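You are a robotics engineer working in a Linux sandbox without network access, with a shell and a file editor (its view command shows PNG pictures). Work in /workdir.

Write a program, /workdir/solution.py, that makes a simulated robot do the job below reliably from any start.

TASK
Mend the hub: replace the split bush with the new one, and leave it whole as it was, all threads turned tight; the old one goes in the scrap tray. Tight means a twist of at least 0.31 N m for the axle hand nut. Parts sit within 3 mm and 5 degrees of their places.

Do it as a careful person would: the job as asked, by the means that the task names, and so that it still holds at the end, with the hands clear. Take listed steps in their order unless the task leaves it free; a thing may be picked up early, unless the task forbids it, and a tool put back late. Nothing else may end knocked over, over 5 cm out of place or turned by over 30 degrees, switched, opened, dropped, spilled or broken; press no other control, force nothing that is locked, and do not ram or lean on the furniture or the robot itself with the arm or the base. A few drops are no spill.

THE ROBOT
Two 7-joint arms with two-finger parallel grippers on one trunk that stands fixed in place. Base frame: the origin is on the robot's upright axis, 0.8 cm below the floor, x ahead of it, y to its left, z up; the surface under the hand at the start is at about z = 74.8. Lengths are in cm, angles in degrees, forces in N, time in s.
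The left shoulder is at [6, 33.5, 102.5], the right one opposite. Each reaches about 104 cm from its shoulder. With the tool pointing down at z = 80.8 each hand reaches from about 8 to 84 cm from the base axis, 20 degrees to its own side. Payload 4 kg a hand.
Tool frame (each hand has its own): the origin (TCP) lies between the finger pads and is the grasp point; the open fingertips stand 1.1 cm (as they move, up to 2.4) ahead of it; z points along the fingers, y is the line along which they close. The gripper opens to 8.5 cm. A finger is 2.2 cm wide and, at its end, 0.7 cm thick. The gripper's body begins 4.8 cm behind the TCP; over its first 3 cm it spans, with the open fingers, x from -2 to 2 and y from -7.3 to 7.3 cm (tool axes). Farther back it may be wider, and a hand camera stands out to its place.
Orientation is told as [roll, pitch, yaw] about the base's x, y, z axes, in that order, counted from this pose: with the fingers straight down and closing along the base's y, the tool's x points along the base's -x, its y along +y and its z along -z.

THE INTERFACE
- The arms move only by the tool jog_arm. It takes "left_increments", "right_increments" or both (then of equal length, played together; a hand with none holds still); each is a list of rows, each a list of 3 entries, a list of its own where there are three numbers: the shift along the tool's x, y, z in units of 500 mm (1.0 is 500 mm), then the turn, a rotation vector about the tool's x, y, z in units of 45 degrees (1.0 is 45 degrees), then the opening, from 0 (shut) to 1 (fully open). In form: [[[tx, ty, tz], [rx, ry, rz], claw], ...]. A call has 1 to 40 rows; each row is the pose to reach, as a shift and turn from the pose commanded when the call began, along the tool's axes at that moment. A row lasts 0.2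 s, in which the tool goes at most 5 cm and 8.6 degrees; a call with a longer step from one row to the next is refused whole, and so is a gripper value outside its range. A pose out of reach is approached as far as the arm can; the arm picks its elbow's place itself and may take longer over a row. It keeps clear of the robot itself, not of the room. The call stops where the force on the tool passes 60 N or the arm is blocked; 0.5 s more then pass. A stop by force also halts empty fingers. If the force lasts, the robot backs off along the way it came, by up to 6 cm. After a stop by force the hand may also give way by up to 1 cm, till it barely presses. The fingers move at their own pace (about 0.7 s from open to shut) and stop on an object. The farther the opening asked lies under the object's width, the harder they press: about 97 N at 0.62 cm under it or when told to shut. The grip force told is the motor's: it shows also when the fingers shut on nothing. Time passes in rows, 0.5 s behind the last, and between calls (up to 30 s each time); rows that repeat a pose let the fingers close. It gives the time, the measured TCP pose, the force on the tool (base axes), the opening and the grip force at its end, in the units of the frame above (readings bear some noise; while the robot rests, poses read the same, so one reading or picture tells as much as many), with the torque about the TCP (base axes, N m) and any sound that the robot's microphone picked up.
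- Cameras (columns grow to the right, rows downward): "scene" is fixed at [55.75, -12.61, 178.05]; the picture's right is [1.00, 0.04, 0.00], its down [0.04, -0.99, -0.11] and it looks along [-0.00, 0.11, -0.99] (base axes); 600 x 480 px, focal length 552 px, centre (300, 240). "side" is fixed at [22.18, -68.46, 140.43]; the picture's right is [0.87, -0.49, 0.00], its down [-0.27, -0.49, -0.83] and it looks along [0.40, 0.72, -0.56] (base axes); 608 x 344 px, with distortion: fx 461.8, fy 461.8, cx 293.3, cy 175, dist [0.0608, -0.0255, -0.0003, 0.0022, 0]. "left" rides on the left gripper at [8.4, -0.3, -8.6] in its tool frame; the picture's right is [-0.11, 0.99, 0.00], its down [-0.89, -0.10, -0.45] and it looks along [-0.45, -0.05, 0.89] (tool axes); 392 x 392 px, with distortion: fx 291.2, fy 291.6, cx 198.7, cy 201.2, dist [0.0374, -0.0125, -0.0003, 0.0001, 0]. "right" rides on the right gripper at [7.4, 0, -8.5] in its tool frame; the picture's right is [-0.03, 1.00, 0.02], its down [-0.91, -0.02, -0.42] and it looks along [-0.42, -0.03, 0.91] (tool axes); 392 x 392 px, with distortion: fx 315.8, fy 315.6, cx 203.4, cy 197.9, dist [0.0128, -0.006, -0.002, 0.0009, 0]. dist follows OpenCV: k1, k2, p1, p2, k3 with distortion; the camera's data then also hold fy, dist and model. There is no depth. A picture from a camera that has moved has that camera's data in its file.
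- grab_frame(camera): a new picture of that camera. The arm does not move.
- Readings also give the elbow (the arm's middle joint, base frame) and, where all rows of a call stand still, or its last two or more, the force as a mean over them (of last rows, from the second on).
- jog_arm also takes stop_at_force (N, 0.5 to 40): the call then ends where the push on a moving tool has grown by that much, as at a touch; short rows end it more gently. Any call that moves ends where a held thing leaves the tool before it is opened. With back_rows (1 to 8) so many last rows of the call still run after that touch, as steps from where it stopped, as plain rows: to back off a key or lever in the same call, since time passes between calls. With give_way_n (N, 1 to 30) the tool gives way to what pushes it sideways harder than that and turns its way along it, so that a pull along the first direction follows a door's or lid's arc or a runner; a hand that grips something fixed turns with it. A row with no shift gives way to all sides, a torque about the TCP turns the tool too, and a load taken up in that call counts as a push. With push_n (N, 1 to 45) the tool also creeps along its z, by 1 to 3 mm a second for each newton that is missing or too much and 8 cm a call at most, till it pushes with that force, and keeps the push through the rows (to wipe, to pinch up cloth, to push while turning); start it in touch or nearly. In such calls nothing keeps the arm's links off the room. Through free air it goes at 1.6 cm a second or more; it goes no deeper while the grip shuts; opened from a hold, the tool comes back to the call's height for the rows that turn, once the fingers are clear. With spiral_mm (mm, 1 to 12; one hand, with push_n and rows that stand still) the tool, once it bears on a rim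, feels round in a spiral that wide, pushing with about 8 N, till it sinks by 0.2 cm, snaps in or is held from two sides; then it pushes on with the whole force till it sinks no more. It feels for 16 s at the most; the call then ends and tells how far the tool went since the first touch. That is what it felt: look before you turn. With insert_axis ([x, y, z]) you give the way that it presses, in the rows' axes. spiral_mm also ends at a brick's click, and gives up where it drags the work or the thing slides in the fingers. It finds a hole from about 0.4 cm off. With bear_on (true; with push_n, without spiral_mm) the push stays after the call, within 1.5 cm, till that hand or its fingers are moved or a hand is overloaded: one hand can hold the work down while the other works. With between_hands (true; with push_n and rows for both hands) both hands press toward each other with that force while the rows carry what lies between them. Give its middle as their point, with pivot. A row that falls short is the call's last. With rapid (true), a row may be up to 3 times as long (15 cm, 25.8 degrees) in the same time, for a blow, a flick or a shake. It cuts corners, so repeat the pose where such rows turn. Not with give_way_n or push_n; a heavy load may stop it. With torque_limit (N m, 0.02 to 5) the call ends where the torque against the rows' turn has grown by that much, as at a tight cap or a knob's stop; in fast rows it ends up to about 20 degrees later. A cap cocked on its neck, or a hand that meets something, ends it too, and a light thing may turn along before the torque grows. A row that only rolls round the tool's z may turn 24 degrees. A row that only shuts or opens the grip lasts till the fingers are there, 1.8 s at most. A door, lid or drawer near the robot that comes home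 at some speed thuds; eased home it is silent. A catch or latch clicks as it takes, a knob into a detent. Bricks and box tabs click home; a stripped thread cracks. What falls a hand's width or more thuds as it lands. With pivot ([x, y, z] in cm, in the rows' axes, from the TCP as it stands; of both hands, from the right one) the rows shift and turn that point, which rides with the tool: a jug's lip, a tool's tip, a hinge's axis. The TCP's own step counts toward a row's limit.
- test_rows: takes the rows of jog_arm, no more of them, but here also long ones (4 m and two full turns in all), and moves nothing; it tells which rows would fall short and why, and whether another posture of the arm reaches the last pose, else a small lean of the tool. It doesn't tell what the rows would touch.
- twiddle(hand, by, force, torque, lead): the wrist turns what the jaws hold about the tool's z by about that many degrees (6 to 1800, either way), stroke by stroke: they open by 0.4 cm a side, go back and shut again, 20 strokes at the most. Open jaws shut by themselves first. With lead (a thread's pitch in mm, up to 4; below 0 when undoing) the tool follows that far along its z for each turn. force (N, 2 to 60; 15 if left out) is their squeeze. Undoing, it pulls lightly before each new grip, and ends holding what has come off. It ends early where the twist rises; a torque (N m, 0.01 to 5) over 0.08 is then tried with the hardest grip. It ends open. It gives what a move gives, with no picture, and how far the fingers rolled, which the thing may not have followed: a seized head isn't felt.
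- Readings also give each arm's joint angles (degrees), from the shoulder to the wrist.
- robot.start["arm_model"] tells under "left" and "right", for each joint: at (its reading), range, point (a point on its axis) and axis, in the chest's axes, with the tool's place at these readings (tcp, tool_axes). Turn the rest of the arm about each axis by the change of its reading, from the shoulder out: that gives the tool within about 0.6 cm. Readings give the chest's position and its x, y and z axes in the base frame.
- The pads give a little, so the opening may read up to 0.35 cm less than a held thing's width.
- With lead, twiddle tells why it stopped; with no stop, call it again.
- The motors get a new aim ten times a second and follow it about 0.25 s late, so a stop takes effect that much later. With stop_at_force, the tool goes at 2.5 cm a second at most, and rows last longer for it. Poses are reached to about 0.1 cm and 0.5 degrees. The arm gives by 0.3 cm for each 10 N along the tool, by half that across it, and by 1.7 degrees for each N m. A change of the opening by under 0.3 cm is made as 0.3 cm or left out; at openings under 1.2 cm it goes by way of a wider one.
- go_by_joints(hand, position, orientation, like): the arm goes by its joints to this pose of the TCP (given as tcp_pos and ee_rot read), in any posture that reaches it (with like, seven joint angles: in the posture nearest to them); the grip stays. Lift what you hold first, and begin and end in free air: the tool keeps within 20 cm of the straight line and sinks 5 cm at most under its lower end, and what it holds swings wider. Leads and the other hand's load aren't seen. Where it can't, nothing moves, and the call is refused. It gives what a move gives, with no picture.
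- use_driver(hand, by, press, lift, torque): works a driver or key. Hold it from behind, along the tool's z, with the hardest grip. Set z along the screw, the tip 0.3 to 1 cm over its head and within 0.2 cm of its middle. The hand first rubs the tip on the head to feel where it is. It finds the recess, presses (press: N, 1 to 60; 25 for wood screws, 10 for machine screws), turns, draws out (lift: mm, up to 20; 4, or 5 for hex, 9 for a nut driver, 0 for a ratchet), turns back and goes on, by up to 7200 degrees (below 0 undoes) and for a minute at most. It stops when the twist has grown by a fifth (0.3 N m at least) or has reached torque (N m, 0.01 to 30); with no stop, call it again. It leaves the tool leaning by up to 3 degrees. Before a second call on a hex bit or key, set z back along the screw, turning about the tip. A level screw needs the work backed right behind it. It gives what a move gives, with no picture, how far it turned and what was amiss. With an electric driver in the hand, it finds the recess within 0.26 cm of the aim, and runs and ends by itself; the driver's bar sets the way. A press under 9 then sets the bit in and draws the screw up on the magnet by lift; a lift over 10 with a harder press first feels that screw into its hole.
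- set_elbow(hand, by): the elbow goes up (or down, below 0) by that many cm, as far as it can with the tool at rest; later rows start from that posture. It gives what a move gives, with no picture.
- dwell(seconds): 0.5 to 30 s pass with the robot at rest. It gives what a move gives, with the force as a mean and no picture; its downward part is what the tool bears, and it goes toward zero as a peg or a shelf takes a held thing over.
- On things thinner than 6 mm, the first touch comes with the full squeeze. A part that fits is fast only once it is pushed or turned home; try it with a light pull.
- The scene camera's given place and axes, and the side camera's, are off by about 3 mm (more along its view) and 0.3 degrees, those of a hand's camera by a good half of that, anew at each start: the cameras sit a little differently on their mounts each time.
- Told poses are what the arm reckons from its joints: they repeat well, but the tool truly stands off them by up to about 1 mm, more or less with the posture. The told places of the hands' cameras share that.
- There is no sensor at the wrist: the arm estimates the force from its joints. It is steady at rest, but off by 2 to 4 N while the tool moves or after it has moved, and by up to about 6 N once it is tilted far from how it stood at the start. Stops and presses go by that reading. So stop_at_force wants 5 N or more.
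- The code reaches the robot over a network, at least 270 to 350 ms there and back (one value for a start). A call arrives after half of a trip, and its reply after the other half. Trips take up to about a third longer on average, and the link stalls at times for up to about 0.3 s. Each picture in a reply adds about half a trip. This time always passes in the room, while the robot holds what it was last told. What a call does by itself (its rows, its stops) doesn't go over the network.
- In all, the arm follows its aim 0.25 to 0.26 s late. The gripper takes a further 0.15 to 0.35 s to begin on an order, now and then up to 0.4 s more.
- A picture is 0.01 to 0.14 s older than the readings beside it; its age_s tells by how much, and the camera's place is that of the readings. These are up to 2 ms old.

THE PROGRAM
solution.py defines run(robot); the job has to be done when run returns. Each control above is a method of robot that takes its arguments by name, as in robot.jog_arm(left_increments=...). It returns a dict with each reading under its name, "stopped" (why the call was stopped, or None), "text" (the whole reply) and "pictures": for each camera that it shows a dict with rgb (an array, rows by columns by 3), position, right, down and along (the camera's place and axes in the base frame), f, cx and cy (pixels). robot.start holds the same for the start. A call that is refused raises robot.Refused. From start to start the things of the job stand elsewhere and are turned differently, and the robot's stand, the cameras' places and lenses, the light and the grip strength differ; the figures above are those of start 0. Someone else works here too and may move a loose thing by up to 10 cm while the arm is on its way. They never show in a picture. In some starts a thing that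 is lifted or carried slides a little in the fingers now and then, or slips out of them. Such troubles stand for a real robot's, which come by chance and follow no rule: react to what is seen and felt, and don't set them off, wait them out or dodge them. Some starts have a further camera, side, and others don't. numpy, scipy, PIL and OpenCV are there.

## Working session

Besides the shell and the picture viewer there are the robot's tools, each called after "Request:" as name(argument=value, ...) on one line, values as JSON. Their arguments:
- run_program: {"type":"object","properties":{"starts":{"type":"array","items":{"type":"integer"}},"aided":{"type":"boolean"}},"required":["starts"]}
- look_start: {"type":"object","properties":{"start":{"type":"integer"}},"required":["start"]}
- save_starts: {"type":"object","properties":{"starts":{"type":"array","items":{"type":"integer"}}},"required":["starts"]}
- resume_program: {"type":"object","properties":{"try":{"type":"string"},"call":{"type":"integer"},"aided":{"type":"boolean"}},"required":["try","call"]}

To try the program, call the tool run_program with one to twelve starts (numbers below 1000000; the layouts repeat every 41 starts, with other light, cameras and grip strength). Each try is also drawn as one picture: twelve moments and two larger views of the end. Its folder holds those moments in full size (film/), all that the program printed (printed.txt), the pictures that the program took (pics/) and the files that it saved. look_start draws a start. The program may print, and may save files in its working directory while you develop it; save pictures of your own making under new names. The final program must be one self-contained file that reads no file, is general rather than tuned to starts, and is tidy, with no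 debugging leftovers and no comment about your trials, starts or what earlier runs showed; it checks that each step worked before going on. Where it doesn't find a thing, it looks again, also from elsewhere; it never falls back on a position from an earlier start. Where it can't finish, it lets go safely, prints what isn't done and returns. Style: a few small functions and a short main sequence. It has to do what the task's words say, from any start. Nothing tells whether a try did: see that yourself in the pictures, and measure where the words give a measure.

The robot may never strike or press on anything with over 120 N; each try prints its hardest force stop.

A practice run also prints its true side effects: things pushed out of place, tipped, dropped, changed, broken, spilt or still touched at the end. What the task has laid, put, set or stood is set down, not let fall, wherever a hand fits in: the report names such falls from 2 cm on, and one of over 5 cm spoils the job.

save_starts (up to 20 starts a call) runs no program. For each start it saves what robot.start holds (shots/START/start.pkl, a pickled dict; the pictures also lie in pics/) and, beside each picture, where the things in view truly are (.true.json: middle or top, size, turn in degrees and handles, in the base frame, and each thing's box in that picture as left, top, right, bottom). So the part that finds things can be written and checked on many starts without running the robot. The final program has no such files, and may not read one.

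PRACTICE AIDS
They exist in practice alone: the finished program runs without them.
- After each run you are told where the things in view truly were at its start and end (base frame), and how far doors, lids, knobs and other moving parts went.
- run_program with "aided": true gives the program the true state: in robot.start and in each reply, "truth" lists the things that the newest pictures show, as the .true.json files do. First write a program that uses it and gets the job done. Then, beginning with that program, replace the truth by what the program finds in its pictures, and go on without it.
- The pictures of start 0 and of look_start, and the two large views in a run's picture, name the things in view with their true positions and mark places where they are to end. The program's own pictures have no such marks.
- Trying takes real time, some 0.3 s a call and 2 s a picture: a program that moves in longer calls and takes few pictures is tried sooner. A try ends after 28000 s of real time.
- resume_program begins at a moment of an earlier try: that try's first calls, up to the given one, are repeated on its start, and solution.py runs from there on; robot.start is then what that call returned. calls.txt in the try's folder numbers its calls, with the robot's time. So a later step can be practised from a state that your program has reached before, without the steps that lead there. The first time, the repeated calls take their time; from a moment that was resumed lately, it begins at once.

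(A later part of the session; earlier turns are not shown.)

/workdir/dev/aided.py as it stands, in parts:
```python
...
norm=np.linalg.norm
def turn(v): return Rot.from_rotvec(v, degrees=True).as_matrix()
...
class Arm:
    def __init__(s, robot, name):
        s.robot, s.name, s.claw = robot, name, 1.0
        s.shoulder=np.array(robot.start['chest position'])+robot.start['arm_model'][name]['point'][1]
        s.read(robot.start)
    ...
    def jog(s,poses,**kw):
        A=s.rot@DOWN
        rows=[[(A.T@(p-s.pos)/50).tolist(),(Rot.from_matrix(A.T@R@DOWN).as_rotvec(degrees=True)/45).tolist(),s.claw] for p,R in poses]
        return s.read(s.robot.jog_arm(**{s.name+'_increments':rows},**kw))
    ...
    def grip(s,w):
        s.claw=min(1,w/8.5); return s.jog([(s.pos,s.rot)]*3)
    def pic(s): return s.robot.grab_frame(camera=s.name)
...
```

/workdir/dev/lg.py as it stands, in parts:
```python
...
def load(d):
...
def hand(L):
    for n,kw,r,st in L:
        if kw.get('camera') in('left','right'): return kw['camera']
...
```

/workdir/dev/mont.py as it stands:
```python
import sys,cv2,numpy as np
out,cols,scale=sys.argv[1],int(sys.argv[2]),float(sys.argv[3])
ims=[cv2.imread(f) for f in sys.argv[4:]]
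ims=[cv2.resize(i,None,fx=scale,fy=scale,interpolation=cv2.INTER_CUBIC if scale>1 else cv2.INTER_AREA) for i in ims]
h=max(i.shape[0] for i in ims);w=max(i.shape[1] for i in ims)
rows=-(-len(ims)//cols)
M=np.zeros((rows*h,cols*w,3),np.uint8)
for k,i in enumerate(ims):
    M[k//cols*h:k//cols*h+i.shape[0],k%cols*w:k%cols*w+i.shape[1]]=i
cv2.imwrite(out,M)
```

```bash
cd /workdir; python3 dev/lg.py 009_start28 13 38 | cut -c1-260; python3 - <<'E'
import sys; sys.path.insert(0,'dev')
from lg import *
for s in ('28','29','4','1'):
    L=load('009_start'+s); h=hand(L); print(s)
    for i,(n,kw,r,st) in enumerate(L[:40]):
        if n=='twiddle': print('  tw',r['fingers rolled'],r['strokes'],r[h+'_tcp_pos'][2],end=' ')
        for t in r.get('truth',[]):
            if t['name']=='axle hand nut' and n=='grab_frame' and i>12: print(i,t['foot_top_z'][0],t['yaw'],end='; ')
    print()
E
python3 dev/mont.py pics/a.png 5 0.8 $(ls runs/009_start28/pics/*right.png | sed -n '6,15p')
```

```text
13 37.4 move jog_ [70.37, -19.14, 85.93] [0.1, -0.2, -167.7] F [0.2, 0.4, 0.9] w 6.05 
14 37.4 pic grab camera=right
15 116.6  twid by=-1800 lead=-1.8 force=20 [70.49, -19.15, 86.48] [-0.1, -0.1, 12.6] F [1.8, 0.1, -0.3] w 6.29  fingers rolled: -900.0 strokes: 6
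16 117.8 move jog_ [70.38, -19.15, 86.49] [-0.1, -0.1, 12.6] F [1.9, -0.6, -0.7] w 5.98 
17 117.8 pic grab camera=right
18 191.1  twid by=-1800 lead=-1.8 force=20 [70.42, -19.13, 86.87] [-0.2, -0.5, 2.6] F [1.1, 0.0, 0.4] w 6.19  fingers rolled: -710.0 strokes: 5
19 192.3 move jog_ [70.42, -19.12, 86.84] [-0.2, 0.1, 2.6] F [1.5, 0.0, 0.3] w 6.15 
20 192.3 pic grab camera=right
21 225.2  twid by=-1800 lead=-1.8 force=20 [70.47, -19.12, 86.86] [0.1, -0.2, -168.2] F [0.4, 0.6, 0.4] w 6.26 it turns too hard, or the strokes slip, at about 2.39 N m fingers rolled: -9.0 strokes: 3
22 226.4 move jog_ [70.37, -19.11, 86.87] [0.1, -0.2, -168.2] F [1.1, 0.0, 0.4] w 5.95 
23 226.4 pic grab camera=right
24 250.5  twid by=-1800 lead=-1.8 force=20 [70.4, -19.14, 86.85] [0.1, -0.2, -156.2] F [-0.1, 0.2, 0.9] w 6.36 it turns too hard, or the strokes slip, at about 1.85 N m fingers rolled: -12.0 strokes: 3
25 252.2 move jog_ [70.4, -19.14, 86.85] [0.1, -0.2, -156.2] F [-0.1, 0.2, 0.9] w 6.05 
26 252.2 pic grab camera=right
27 275.7  twid by=-1800 lead=-1.8 force=20 [70.45, -19.12, 86.87] [-0.1, 0.1, -139.8] F [0.8, 0.0, -0.9] w 6.32 it turns too hard, or the strokes slip, at about 2.31 N m fingers rolled: -18.0 strokes: 3
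28 276.9 move jog_ [70.37, -19.12, 86.84] [0.0, 0.1, -139.8] F [0.5, -0.1, -0.9] w 6.05 
29 276.9 pic grab camera=right
30 300.7  twid by=-1800 lead=-1.8 force=20 [70.39, -19.19, 86.84] [0.1, 0.1, -127.9] F [0.1, 0.2, 0.0] w 6.29 it turns too hard, or the strokes slip, at about 1.97 N m fingers rolled: -12.0 strokes: 3
31 302.4 move jog_ [70.37, -19.07, 86.8] [0.1, 0.1, -127.9] F [0.1, 0.0, -0.2] w 5.95 
32 302.4 pic grab camera=right
33 302.4 pic grab camera=right
34 305.3 move jog_ [70.47, -19.11, 91.11] [0.0, 0.0, -127.9] F [-0.3, 0.4, 0.7] w 1.43 stopped in row 6 (right hand): the held thing left the tool; the commanded pose 
35 305.3 pic grab camera=right
36 307.1 put>travel>move jog_ [70.45, -19.16, 92.03] [0.0, 0.0, -127.9] F [0.3, 1.0, 0.0] w 0.0 
37 309.6 put>travel>move jog_ [56.95, -30.03, 92.0] [-0.2, 0.2, -176.2] F [1.4, 0.4, 1.1] w 0.0 
28
14 83.6 -146.0;   tw -900.0 6 86.48 17 84.0 30.0;   tw -710.0 5 86.87 20 84.3 19.0;   tw -9.0 3 86.86 23 84.3 19.0;   tw -12.0 3 86.85 26 84.3 17.0;   tw -18.0 3 86.87 29 84.3 19.0;   tw -12.0 3 86.84 32 84.3 17.0; 33 84.3 17.0; 35 84.3 16.0; 38 84.3 16.0; 
29
14 83.8 30.0;   tw -880.0 6 86.76 17 84.2 -171.0;   tw -720.0 5 87.16 20 84.6 -173.0;   tw -180.0 2 87.75 22 85.1 7.0; 24 89.3 7.0; 26 89.4 -167.0; 29 76.4 -167.0; 31 74.1 -167.0; 34 74.1 -167.0; 37 74.1 -167.0; 
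4
14 82.9 -162.0;   tw -730.0 5 85.79 17 83.2 -153.0;   tw -720.0 5 86.21 20 83.5 -153.0;   tw -720.0 5 86.73 23 83.9 -154.0;   tw -180.0 2 87.35 25 84.4 26.0; 27 88.2 26.0; 29 88.2 -160.0; 32 75.5 -160.0; 34 73.6 -160.0; 37 73.6 -160.0; 
1
14 84.9 -77.0;   tw -720.0 5 87.78 17 85.2 -79.0;   tw -720.0 5 88.2 20 85.6 -80.0;   tw -540.0 4 89.03 22 86.3 99.0; 24 90.7 99.0; 26 90.5 -100.0; 29 77.1 -100.0; 31 74.9 -100.0; 34 74.9 -100.0; 37 74.9 -100.0; 
```

View /workdir/pics/a.png

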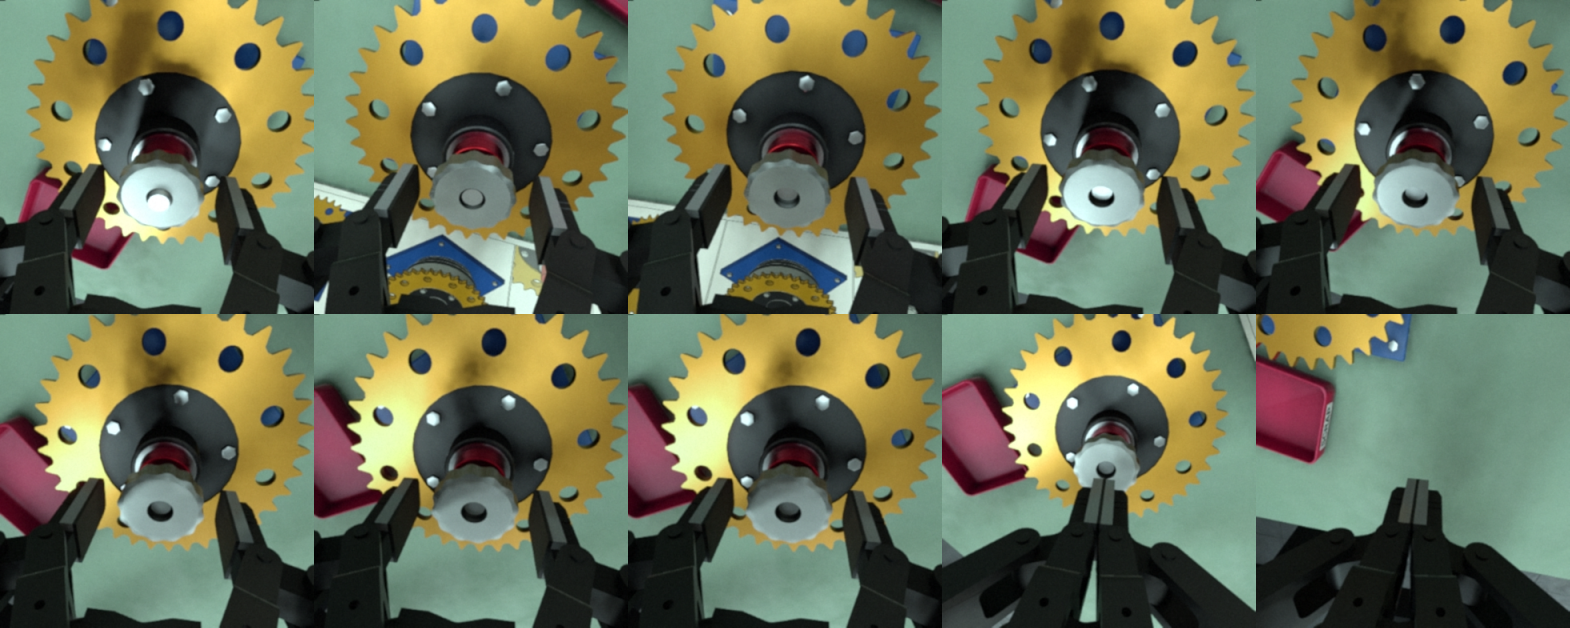

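```bash
cd /workdir; sed -n '17,22p' runs/009_start28/calls.txt; sed '/^def run/,$d' dev/aided.py > dev/arm0.py; cat >> dev/arm0.py <<'E'
def say(a,tag,name='axle hand nut'):
    r=a.last; t=[t for t in a.pic()['truth'] if t['name']==name]
    print(tag,a.pos,r[a.name+'_ee_rot'],'F',a.force,'T',r[a.name+'_torque'],'w',a.width,(r['stopped'] or '')[:70],[(x['centre'],x['yaw'],x['tilt']) for x in t])
E
cat > dev/e6.py <<'E'
def run(robot):
    a=Arm(robot,'right'); say(a,'start'); a.grip(0); say(a,'grip')
    for i in range(4):
        a.jog([(a.pos+UP*.25,a.rot)]*3); say(a,'pull')
    a.jog([(a.pos-UP*1,a.rot)]*3); say(a,'back')
    for d in (5,5,-10,-10,-10,10,10,5,5,5):
        a.jog([(a.pos,turn(UP*d*k/4)@a.rot) for k in (1,2,3,4,4,4)]); say(a,f'turn {d}')
E
sed -i "s/robot.start\['arm_model'\]\[name\]\['point'\]\[1\]/[6,33.5 if name=='left' else -33.5,0]/" dev/arm0.py
cat dev/arm0.py dev/e6.py > solution.py
```

```text
17 118.1 s grab_frame
18 191.1 s twiddle
19 192.3 s jog_arm
20 192.6 s grab_frame
21 225.2 s twiddle
22 226.4 s jog_arm
```

Request:
resume_program(try="runs/009_start28", call=19, aided=true)

```text
start 28: the program ran to its end; ended at 230 s after 33 calls; force stops 0; side effects: cush nut is still touched; picture: runs/010_start28/film.png
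truly, at the start (base frame, cm): bush middle [76.3, 2.2, 74.6], turned 24.0 degrees; pinned sprocket middle [70.4, -19.2, 79.6], turned -93.0 degrees; axle spacer middle [70.4, -19.1, 82.7], turned -93.0 degrees; axle hand nut middle [70.4, -19.1, 84.5], turned -146.0 degrees; cush scrap top [55.2, -12.6, 73.7], turned -13.0 degrees; scrap tray middle [55.2, -12.6, 74.7], turned -13.0 degrees
truly, at the end (base frame, cm): bush middle [76.3, 2.2, 74.6], turned 24.0 degrees; pinned sprocket middle [70.4, -19.2, 79.6], turned -93.0 degrees; axle spacer middle [70.4, -19.1, 82.7], turned -93.0 degrees; axle hand nut middle [70.4, -19.1, 85.2], turned 29.0 degrees; cush scrap top [55.2, -12.6, 73.7], turned -13.0 degrees; scrap tray middle [55.2, -12.6, 74.7], turned -13.0 degrees; rear hub leaflet middle [94.2, -21.0, 86.8], turned -91.0 degrees
start [ 70.4  -19.14  86.81] [-0.2, 0.1, 2.6] F [1.5 0.  0.3] T [-0.11, 0.16, -0.04] w 6.15  [([70.4, -19.1, 85.2], 19.0, 0)]
grip [ 70.43 -19.15  86.88] [-0.2, 0.0, 2.6] F [ 1.5 -0.1  0.4] T [-0.1, 0.16, -0.03] w 4.22  [([70.4, -19.1, 85.2], 19.0, 0)]
pull [ 70.44 -19.15  87.09] [-0.2, 0.0, 2.6] F [ 1.3  0.2 -1.1] T [-0.15, 0.17, -0.1] w 4.22  [([70.4, -19.1, 85.4], 19.0, 0)]
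pull [ 70.44 -19.07  87.34] [-0.2, 0.0, 2.6] F [ 1.1  0.1 -1.7] T [-0.21, 0.12, -0.16] w 4.22  [([70.4, -19.1, 85.7], 19.0, 0)]
pull [ 70.43 -19.09  87.63] [-0.2, 0.0, 2.6] F [ 1.5  0.2 -2.7] T [-0.18, 0.2, -0.15] w 4.22  [([70.4, -19.1, 86.0], 19.0, 0)]
pull [ 70.43 -19.08  87.9 ] [-0.2, 0.0, 2.6] F [ 1.6  0.5 -2.7] T [-0.16, 0.2, -0.15] w 4.22  [([70.4, -19.1, 86.2], 19.0, 0)]
back [ 70.44 -19.15  86.88] [-0.2, 0.1, 2.6] F [ 1.1 -0.9  0.2] T [-0.13, 0.21, 0.0] w 4.22  [([70.4, -19.1, 85.2], 19.0, 0)]
turn 5 [ 70.47 -19.15  86.87] [-0.1, 0.0, 6.8] F [3.4 1.  0.1] T [-0.07, 0.18, -1.35] w 4.22  [([70.4, -19.1, 85.2], 22.0, 0)]
turn 5 [ 70.47 -19.15  86.84] [-0.1, -0.2, 11.0] F [1.9 2.5 0.2] T [-0.18, 0.02, -2.11] w 4.28  [([70.4, -19.1, 85.2], 22.0, 0)]
turn -10 [ 70.47 -19.15  86.84] [-0.1, -0.2, 5.0] F [ 3.8 -0.6 -1.1] T [0.08, 0.04, 0.02] w 4.28  [([70.4, -19.1, 85.2], 16.0, 0)]
turn -10 [ 70.47 -19.16  86.84] [-0.1, -0.2, -5.0] F [ 4.8  0.5 -1.1] T [-0.05, 0.04, 0.07] w 4.25  [([70.4, -19.1, 85.2], 6.0, 0)]
turn -10 [ 70.48 -19.17  86.83] [-0.1, -0.1, -14.9] F [ 3.1 -0.2 -1.8] T [0.01, -0.22, 0.06] w 4.25  [([70.4, -19.1, 85.2], -4.0, 0)]
turn 10 [ 70.47 -19.16  86.84] [-0.1, -0.2, -5.3] F [ 4.6  0.  -0.6] T [-0.07, -0.03, -0.08] w 4.25  [([70.4, -19.1, 85.2], 6.0, 0)]
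turn 10 [ 70.47 -19.15  86.84] [-0.1, -0.2, 5.1] F [ 4.7  0.1 -0.5] T [-0.08, 0.12, -0.08] w 4.25  [([70.4, -19.1, 85.2], 16.0, 0)]
turn 5 [ 70.43 -19.13  86.84] [-0.1, -0.2, 9.6] F [0.4 0.1 0.3] T [-0.12, -0.1, -0.02] w 4.25  [([70.4, -19.1, 85.2], 21.0, 0)]
turn 5 [ 70.44 -19.12  86.84] [-0.1, -0.2, 12.8] F [0.5 0.  0. ] T [-0.07, -0.03, -0.01] w 4.25  [([70.4, -19.1, 85.2], 24.0, 0)]
turn 5 [ 70.44 -19.12  86.84] [-0.1, -0.1, 17.7] F [ 0.5 -0.2  0.3] T [-0.12, -0.08, 0.03] w 4.25  [([70.4, -19.1, 85.2], 29.0, 0)]
```

```bash
cd /workdir; python3 dev/lg.py 009_start4 | tr '|' '\n' | awk 'NF' | sed 's/^ //' | grep -a 'nut\|rocket' | head -11; python3 - <<'E'
import sys; sys.path.insert(0,'dev')
from lg import *
L=load('009_start1'); h=hand(L)
def crop(i,x0,y0,w,z): return cv2.resize(L[i][2]['pictures'][h]['rgb'][y0:y0+w,x0:x0+w,::-1],None,fx=z,fy=z,interpolation=cv2.INTER_CUBIC)
print([i for i,l in enumerate(L) if h in l[2]['pictures']])
ims=[crop(i,100,170,160,2.5) for i in (14,24,41,44,61,87,90,116)]
cv2.imwrite('pics/a.png',np.vstack([np.hstack(ims[:4]),np.hstack(ims[4:])]))
E
```

```text
25 nd nut [-0.17  0.04 -2.15] tilt 0 w 3.87 z 87.35 
27 nd nut [-0.12  0.02 -2.16] tilt 0 w 3.87 z 91.26 
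29 nd nut [-0.   -0.02 -2.17] tilt 0 w 3.87 z 91.17 
32 nd nut [-0.07 -0.03 -2.17] tilt 0 w 3.87 z 78.47
34 nd nut [-0.04  0.05 -2.14] tilt 0 w 3.87 z 76.54
64 rocket [-0.03  0.15 -2.9 ] tilt 0 w 3.96 z 82.2
67 rocket [-0.08  0.15 -2.91] tilt 0 w 3.96 z 91.21 
69 rocket [-0.05  0.07 -3.27] tilt 0 w 3.93 z 91.17 
72 rocket [-0.02  0.11 -3.24] tilt 0 w 3.93 z 81.04
74 rocket [-0.05  0.18 -3.29] tilt 0 w 3.93 z 78.99
139 rocket [ 0.09  0.17 -2.88] tilt 0 w 3.93 z 78.58 
[0, 5, 7, 9, 11, 14, 17, 20, 22, 24, 26, 29, 31, 34, 37, 41, 44, 46, 49, 51, 54, 57, 61, 64, 66, 69, 71, 74, 77, 79, 83, 87, 90, 93, 96, 98, 101, 104, 109, 113, 116, 118, 121, 123, 126, 129, 134, 138, 141, 143, 146, 148, 151, 154, 159, 163, 166, 168, 171, 173, 176, 179, 184, 188, 191, 193, 196, 198, 201, 203, 206, 209, 211, 213]
```

View /workdir/pics/a.png

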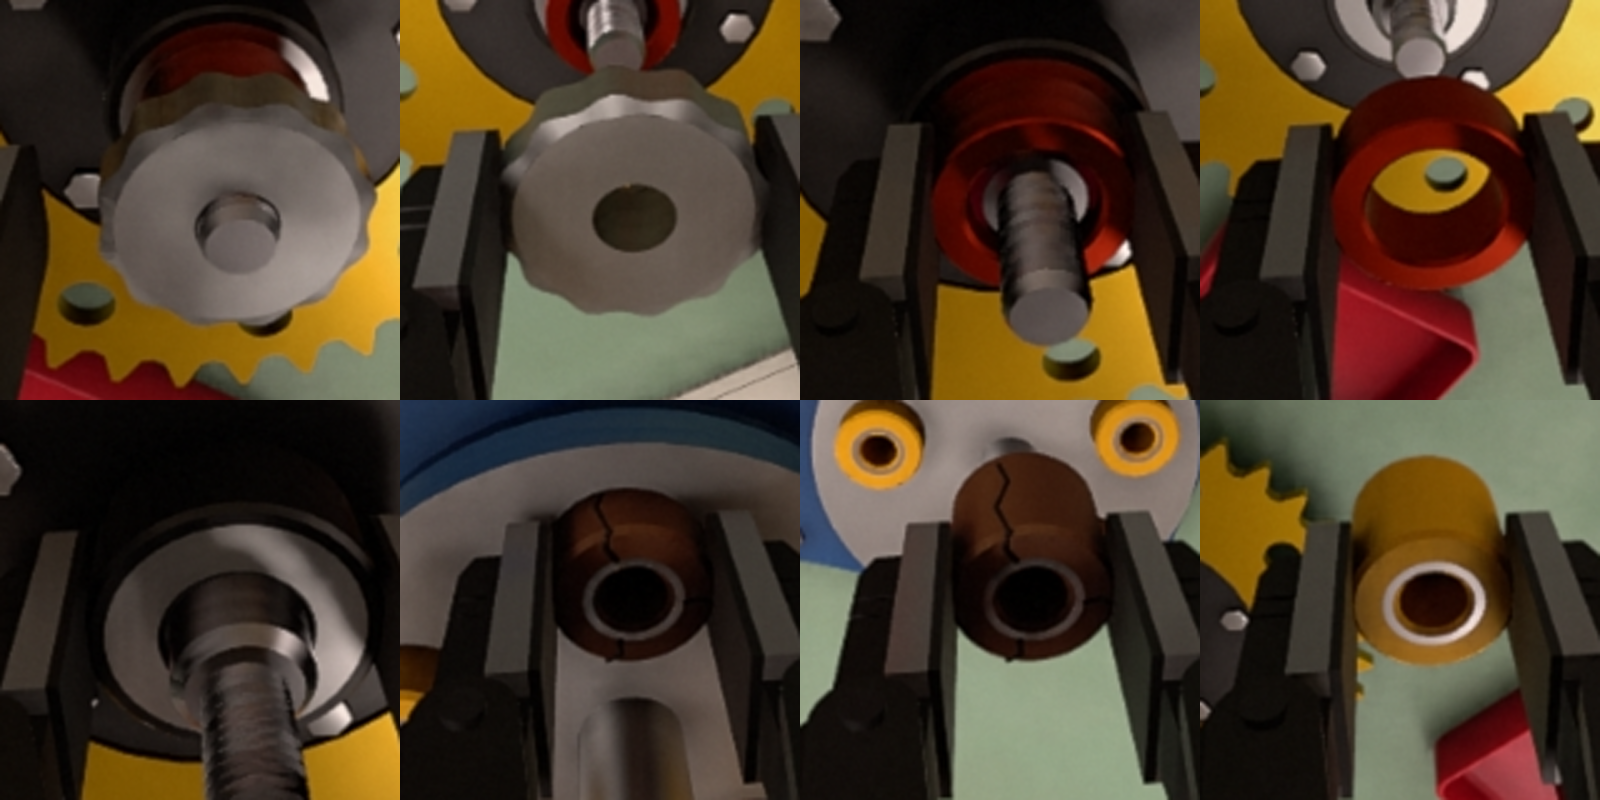

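```bash
cd /workdir; mkdir -p src; cat > dev/v0.py <<'E'
import cv2, numpy as np
from scipy.optimize import least_squares
from scipy.spatial.transform import Rotation
from numpy.linalg import norm
UP=np.array([0,0,1.])
def turn(v): return Rotation.from_rotvec(v, degrees=True).as_matrix()
def wrap(a, period=360): return (a+period/2) % period-period/2
class View:
    def __init__(self, picture, mount=np.zeros(6)):
        self.data = picture
        self.rgb = cv2.GaussianBlur(picture["rgb"].astype(np.float32), (0, 0), 0.6)
        self.remount(mount)
    def remount(self, mount):
        told = np.column_stack([self.data[k] for k in ("right", "down", "along")])
        self.axes, self.eye = told @ turn(mount[3:]), self.data["position"] + told @ mount[:3]
    def project(self, points):
        d, local = self.data, (points - self.eye) @ self.axes
        depth = np.maximum(local[..., 2], 1e-3)
        x, y = np.clip(local[..., 0] / depth, -1.2, 1.2), np.clip(local[..., 1] / depth, -1.2, 1.2)
        k1, k2, p1, p2, k3 = d.get("dist", np.zeros(5))
        r2 = x * x + y * y
        gain = 1 + r2 * (k1 + r2 * (k2 + r2 * k3))
        u = x * gain + 2 * p1 * x * y + p2 * (r2 + 2 * x * x)
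        v = y * gain + 2 * p2 * x * y + p1 * (r2 + 2 * y * y)
        return np.stack([d["f"] * u + d["cx"] - 0.5, d.get("fy", d["f"]) * v + d["cy"] - 0.5], -1)
    def sample(self, uv):
        uv = uv.astype(np.float32)
        return cv2.remap(self.rgb, uv[..., 0], uv[..., 1], cv2.INTER_LINEAR)
    def edges(self, points, outward, span):
        uv = self.project(points)
        along = self.project(points + 0.01 * outward) - uv
        normal = along[:, ::-1] * [1, -1] / norm(along, axis=1, keepdims=True)
        steps = np.arange(-span - 1, span + 1.1, 0.5)
        prof = self.sample(uv[:, None] + steps[:, None] * normal[:, None])
        g = norm(prof[:, 2:] - prof[:, :-2], axis=2) * (prof.sum(2).min(1) > 0)[:, None]
        steps = steps[1:-1]
        k = 1 + np.argmax((g * np.exp(-0.5 * (steps / span) ** 2))[:, 1:-1] * ((g[:, 1:-1] >= g[:, :-2]) & (g[:, 1:-1] >= g[:, 2:])), axis=1)
        a, b, c = (g[np.arange(len(k)), k + i] for i in (-1, 0, 1))
        shift = steps[k] + np.clip(0.25 * (a - c) / np.minimum(a - 2 * b + c, -1e-6), -.25, .25)
        return uv + shift[:, None] * normal, normal, np.clip((b - 3) / 10, 0, 1) * (b >= np.maximum(a, c))
def circle(r,z,c=(0,0),n=32):
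    a=np.arange(n)*2*np.pi/n
    return np.column_stack([c[0]+r*np.cos(a),c[1]+r*np.sin(a),z+0*a,-np.sin(a),np.cos(a),0*a])
def fit(views, model, x0, sigma, spans=(6,3,2), mount=None):
    x0=np.array(x0,float); x=x0.copy()
    for span in spans:
        if mount is not None: [v.remount(x[mount]) for v in views]
        m=model(x); E=[v.edges(m[:,:3],m[:,3:],span) for v in views]
        def res(x,raw=False):
            if mount is not None: [v.remount(x[mount]) for v in views]
            P=model(x)[:,:3]
            e=np.concatenate([((v.project(P)-t)*n).sum(1) for v,(t,n,w) in zip(views,E)]); w=np.concatenate([w for t,n,w in E])
            if raw: return e,w
            c=span/5
            return np.r_[w*np.sign(e)*c*np.sqrt(np.log1p((e/c)**2)),(x-x0)/sigma]
        x=least_squares(res,x,max_nfev=20).x
    e,w=res(x,True)
    return x,np.mean(w*(abs(e)<.8))
def draw(v,P,z=2,col=(255,0,255)):
    im=cv2.resize(v.data['rgb'][...,::-1],None,fx=z,fy=z,interpolation=cv2.INTER_CUBIC)
    for u in v.project(P): cv2.circle(im,tuple(np.round((u+.5)*z-.5).astype(int).tolist()),0 if z<3 else 1,col,-1)
    return im
def th(r,n): return [t for t in r['truth'] if t['name']==n]
E
cat > /tmp/d.py <<'E'
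import sys,json; sys.path.insert(0,'dev')
from lg import *; from v0 import *
A=[]
for i in range(40):
    T={t['name']:t for t in json.load(open(f'shots/{i}/pics/000_scene.true.json'))['things']}
    s=sum(T['pinned sprocket']['size'][:2])/36.3; z=T['bush']['foot_top_z'][0]
    A.append(np.r_[np.array(T['pinned sprocket']['foot_top_z']+T['axle spacer']['foot_top_z']+[T['bush']['foot_top_z'][1]])-z,T['bush']['size'],T['axle spacer']['size'],T['axle hand nut']['size']]/s)
print(np.mean(A,0).round(2),np.std(A,0).round(2))
for st in ('29','28','7','1','4','5'):
    L=load('009_start'+st); h=hand(L); t=th(L[0][2],'pinned sprocket')[0]; s=sum(t['size'][:2])/36.3; c=th(L[0][2],'axle hand nut')[0]['centre']; tab=th(L[0][2],'bush')[0]['foot_top_z'][0]
    V=[View(L[i][2]['pictures'][h]) for i in (5,7,9,11)]
    def model(x):
        s_=x[4]; m=np.vstack([circle(x[5],0,(7*np.cos(a),7*np.sin(a)),20) for a in np.radians(x[3]+18+36*np.arange(10))]+[circle(x[6],x[7],n=60)])
        m[:,:3]=m[:,:3]*s_+x[:3]; return m
    x,q=fit(V,model,[c[0],c[1],tab+6.3*s,t['yaw']-90,s,.7,4.8,.1,0,0,0,0,0,0],[1,1,1,5,.1,1,1,1,.2,.2,.2,.2,.2,.2],(10,8,6,3,2,2),slice(8,14))
    print(st,round(q,2),'dxy',(x[:2]-c[:2]).round(2),'z/s',round((x[2]-tab)/s,2),'yaw',round(x[3]-t['yaw']+90,1),'s ratio',round(x[4]/s,3),x[5:].round(2))
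cv2.imwrite('pics/a.png',np.hstack([draw(v,model(x)[:,:3]) for v in V[:2]]))
E
python3 /tmp/d.py
```

```text
[3.8  8.4  8.4  9.8  2.6  2.6  2.47 2.6  3.21 3.05 1.4  4.2  4.2  1.69] [0.04 0.04 0.04 0.04 0.04 0.03 0.03 0.03 0.03 0.03 0.03 0.03 0.03 0.03]
29 0.98 dxy [-0.02 -0.03] z/s 6.36 yaw -0.4 s ratio 0.999 [ 0.68  4.77  0.03  0.12 -0.21 -0.09 -0.02  0.13  0.21]
28 0.91 dxy [ 0.05 -0.07] z/s 6.44 yaw -0.4 s ratio 1.005 [ 0.67  4.75  0.03 -0.02  0.01 -0.   -0.08 -0.04 -0.02]
7 0.95 dxy [-0.01 -0.01] z/s 6.47 yaw -0.3 s ratio 1.004 [ 0.68  4.77  0.02  0.07 -0.07  0.04  0.   -0.07 -0.11]
1 0.94 dxy [-0.02 -0.03] z/s 6.18 yaw -0.2 s ratio 1.004 [ 0.68  4.76  0.03  0.02 -0.08 -0.03 -0.04 -0.13 -0.25]
4 0.97 dxy [0.05 0.07] z/s 6.33 yaw -0.1 s ratio 0.999 [ 0.67  4.76  0.04 -0.01 -0.07 -0.05 -0.18 -0.04 -0.02]
5 0.91 dxy [-0.07 -0.  ] z/s 6.79 yaw -0.0 s ratio 1.002 [ 0.67  4.76  0.01  0.05  0.03 -0.07 -0.24 -0.11 -0.01]
```

View /workdir/pics/a.png

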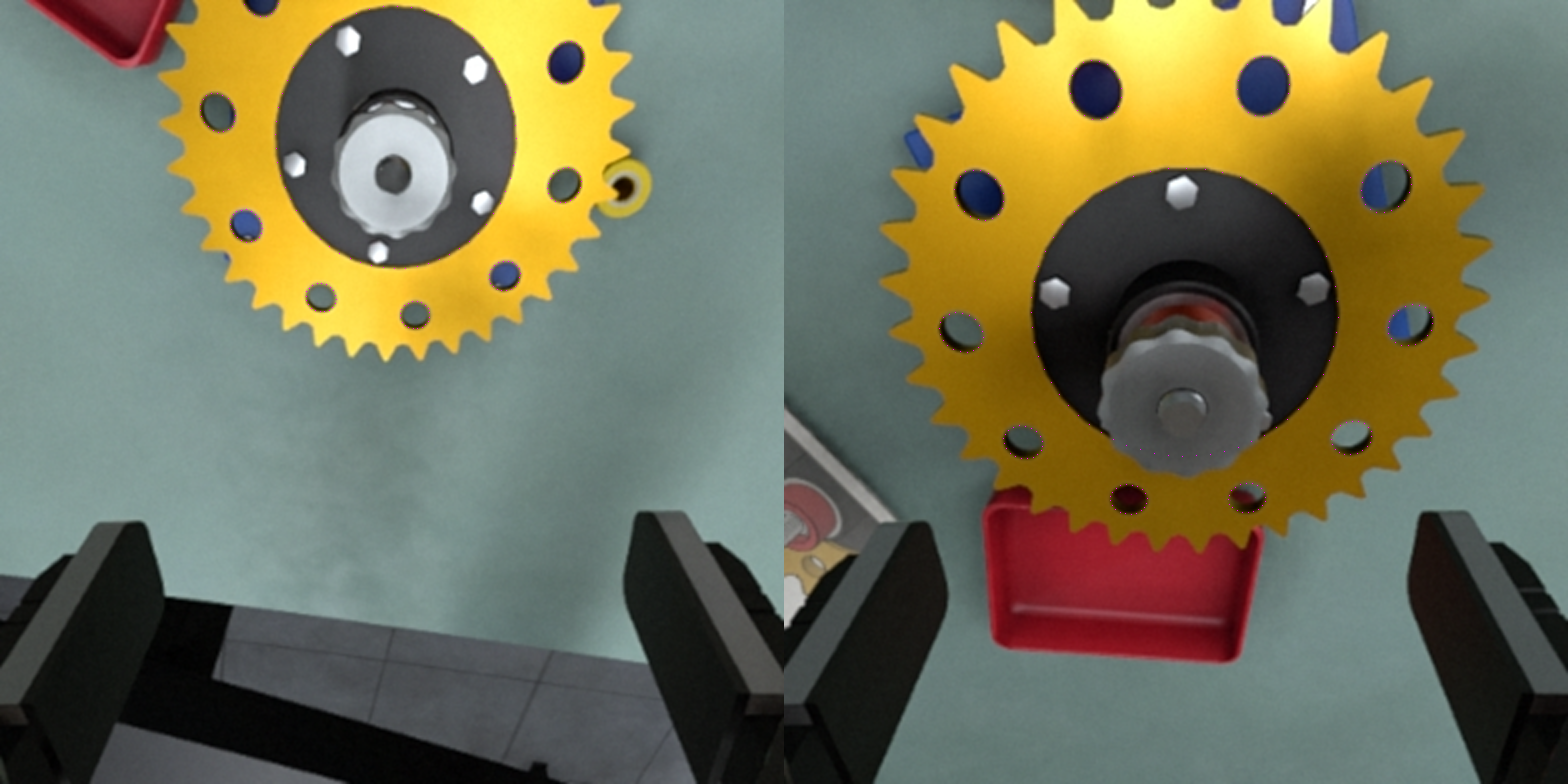

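```bash
cd /workdir; cat > /tmp/e.py <<'E'
import sys,json; sys.path.insert(0,'dev')
from lg import *; from v0 import *
tiles=[]
for st in ('29','4','1','28'):
    L=load('009_start'+st); h=hand(L); t=th(L[0][2],'pinned sprocket')[0]; s=sum(t['size'][:2])/36.3; c=th(L[0][2],'axle hand nut')[0]['centre']; tab=th(L[0][2],'bush')[0]['foot_top_z'][0]
    V=[View(L[i][2]['pictures'][h]) for i in (5,7,9,11)]
    def model(x):
        m=np.vstack([circle(.68,0,(7*np.cos(a),7*np.sin(a)),20) for a in np.radians(x[2]+18+36*np.arange(10))]+[circle(4.77,.03,n=60)])
        m[:,:3]=m[:,:3]*x[3]+[x[0],x[1],tab+6.4*x[3]]; return m
    x,q=fit(V,model,[c[0],c[1],t['yaw']-90,s,0,0,0,0,0,0],[1,1,5,.1,.2,.2,.2,.2,.2,.2],(10,8,6,3,2,2),slice(4,10)); mount=x[4:]; s=x[3]
    row=[]
    for name,H,radii in (('axle hand nut',1.7,(.62,1.85)),('axle spacer',1.4,(1.05,1.55)),('bush',2.6,(.55,.75,1.25)),('pinned sprocket',4.6,(1.0,1.8))):
        out=[]; seen=[]
        for i,(n,kw,r,stk) in enumerate(L):
            if kw.get('camera')!=h or i<23: continue
            v=View(r['pictures'][h],mount)
            for t in th(r,name):
                p=np.array([*t['centre'][:2],t['foot_top_z'][1]]); uv=v.project(p)
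                if t['tilt']>0 or norm(p-v.eye)>22 or abs(uv[0]-196)>70 or not 50<uv[1]<300 or (norm(p[:2]-c[:2])<1 and p[2]<tab+13): continue
                def model(x):
                    m=np.vstack([circle(x[2+k]*s,p[2],x[:2]) for k in range(len(radii))]); return m
                x,q=fit([v],model,[*p[:2],*radii],1,(3,2,2)); out.append(np.r_[x[2:],q]); seen.append((v,np.r_[x[:2],p[2]],r[h+'_finger_force']>20))
        print(st,name,len(out),np.median(out,0).round(3),np.std(out,0).round(3))
        for held in (0,1):
            q=[z for z in seen if z[2]==held] or seen; v,p,_=q[-1]; u=v.project(p).astype(int); w=60 if held else 45
            row.append(cv2.resize(cv2.getRectSubPix(v.data['rgb'][...,::-1].copy(),(2*w,2*w),(float(u[0]),float(u[1]-5))),(200,200),interpolation=cv2.INTER_CUBIC))
    tiles.append(np.hstack(row))
    for i,(n,kw,r,stk) in enumerate(L):
        if kw.get('camera')==h and th(r,'split bush') and len(th(r,'bush'))>=4 and abs(r[h+'_tcp_pos'][2]-tab-18)<.3 and norm(np.array(r[h+'_tcp_pos'][:2])-c[:2])<.5:
            def model(x): return np.vstack([circle(q*s,tab+5.4*s,x[:2]+x[3]*s*np.array([np.cos(a),np.sin(a)]),20) for a in np.radians(x[2]+72*np.arange(5)) for q in (.75,1.27)]+[circle(x[4]*s,tab+4.2*s,x[:2])])
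            y0=th(L[0][2],'pinned sprocket')[0]['yaw']-90
            x,q=fit([View(r['pictures'][h],mount)],model,[c[0],c[1],y0,4.05,6],[1,1,3,1,1],(4,3,2,2)); print('   hub',(x-[c[0],c[1],y0,0,0]).round(2),round(q,2))
cv2.imwrite('pics/a.png',np.vstack(tiles))
E
python3 /tmp/e.py
```

```text
29 axle hand nut 5 [0.621 1.789 0.958] [0.003 0.003 0.015]
29 axle spacer 5 [1.081 1.533 0.764] [0.004 0.009 0.078]
29 bush 9 [0.545 0.848 1.281 0.208] [0.176 0.162 0.096 0.237]
29 pinned sprocket 6 [1.129 1.882 1.   ] [0.005 0.01  0.   ]
   hub [ 0.02 -0.04 -0.22  4.09  6.2 ] 0.72
   hub [ 0.   -0.01 -0.56  4.09  6.21] 0.66
   hub [-0.14 -0.12  0.13  3.66  6.11] 0.06
   hub [ 0.22  0.03 -1.6   4.03  5.82] 0.16
4 axle hand nut 9 [0.621 1.807 0.953] [0.005 0.005 0.07 ]
4 axle spacer 6 [1.1   1.545 0.763] [0.007 0.012 0.091]
4 bush 32 [0.569 0.746 1.28  0.264] [0.125 0.134 0.146 0.306]
4 pinned sprocket 9 [1.137 1.908 0.984] [0.007 0.009 0.016]
   hub [0.06 0.08 0.02 4.08 6.21] 0.72
   hub [ 0.09  0.08 -0.42  4.09  6.21] 0.68
1 axle hand nut 5 [0.627 1.811 0.868] [0.004 0.006 0.055]
1 axle spacer 9 [1.101 1.564 0.726] [0.032 0.022 0.079]
1 bush 20 [0.523 0.758 1.275 0.257] [0.1   0.149 0.088 0.269]
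1 pinned sprocket 5 [1.133 1.893 1.   ] [0.034 0.025 0.186]
   hub [-0.02 -0.04 -0.17  4.08  6.2 ] 0.74
   hub [-0.05 -0.01 -0.22  4.09  6.2 ] 0.75
28 axle hand nut 2 [0.609 1.831 0.902] [0.008 0.001 0.02 ]
28 axle spacer 11 [1.103 1.569 0.859] [0.035 0.016 0.112]
28 bush 24 [0.536 0.791 1.239 0.246] [0.082 0.159 0.145 0.34 ]
28 pinned sprocket 8 [1.031 1.84  0.255] [0.068 0.049 0.078]
   hub [ 0.07 -0.05 -0.51  4.08  6.21] 0.67
   hub [ 0.04 -0.05 -0.34  4.08  6.22] 0.64
```

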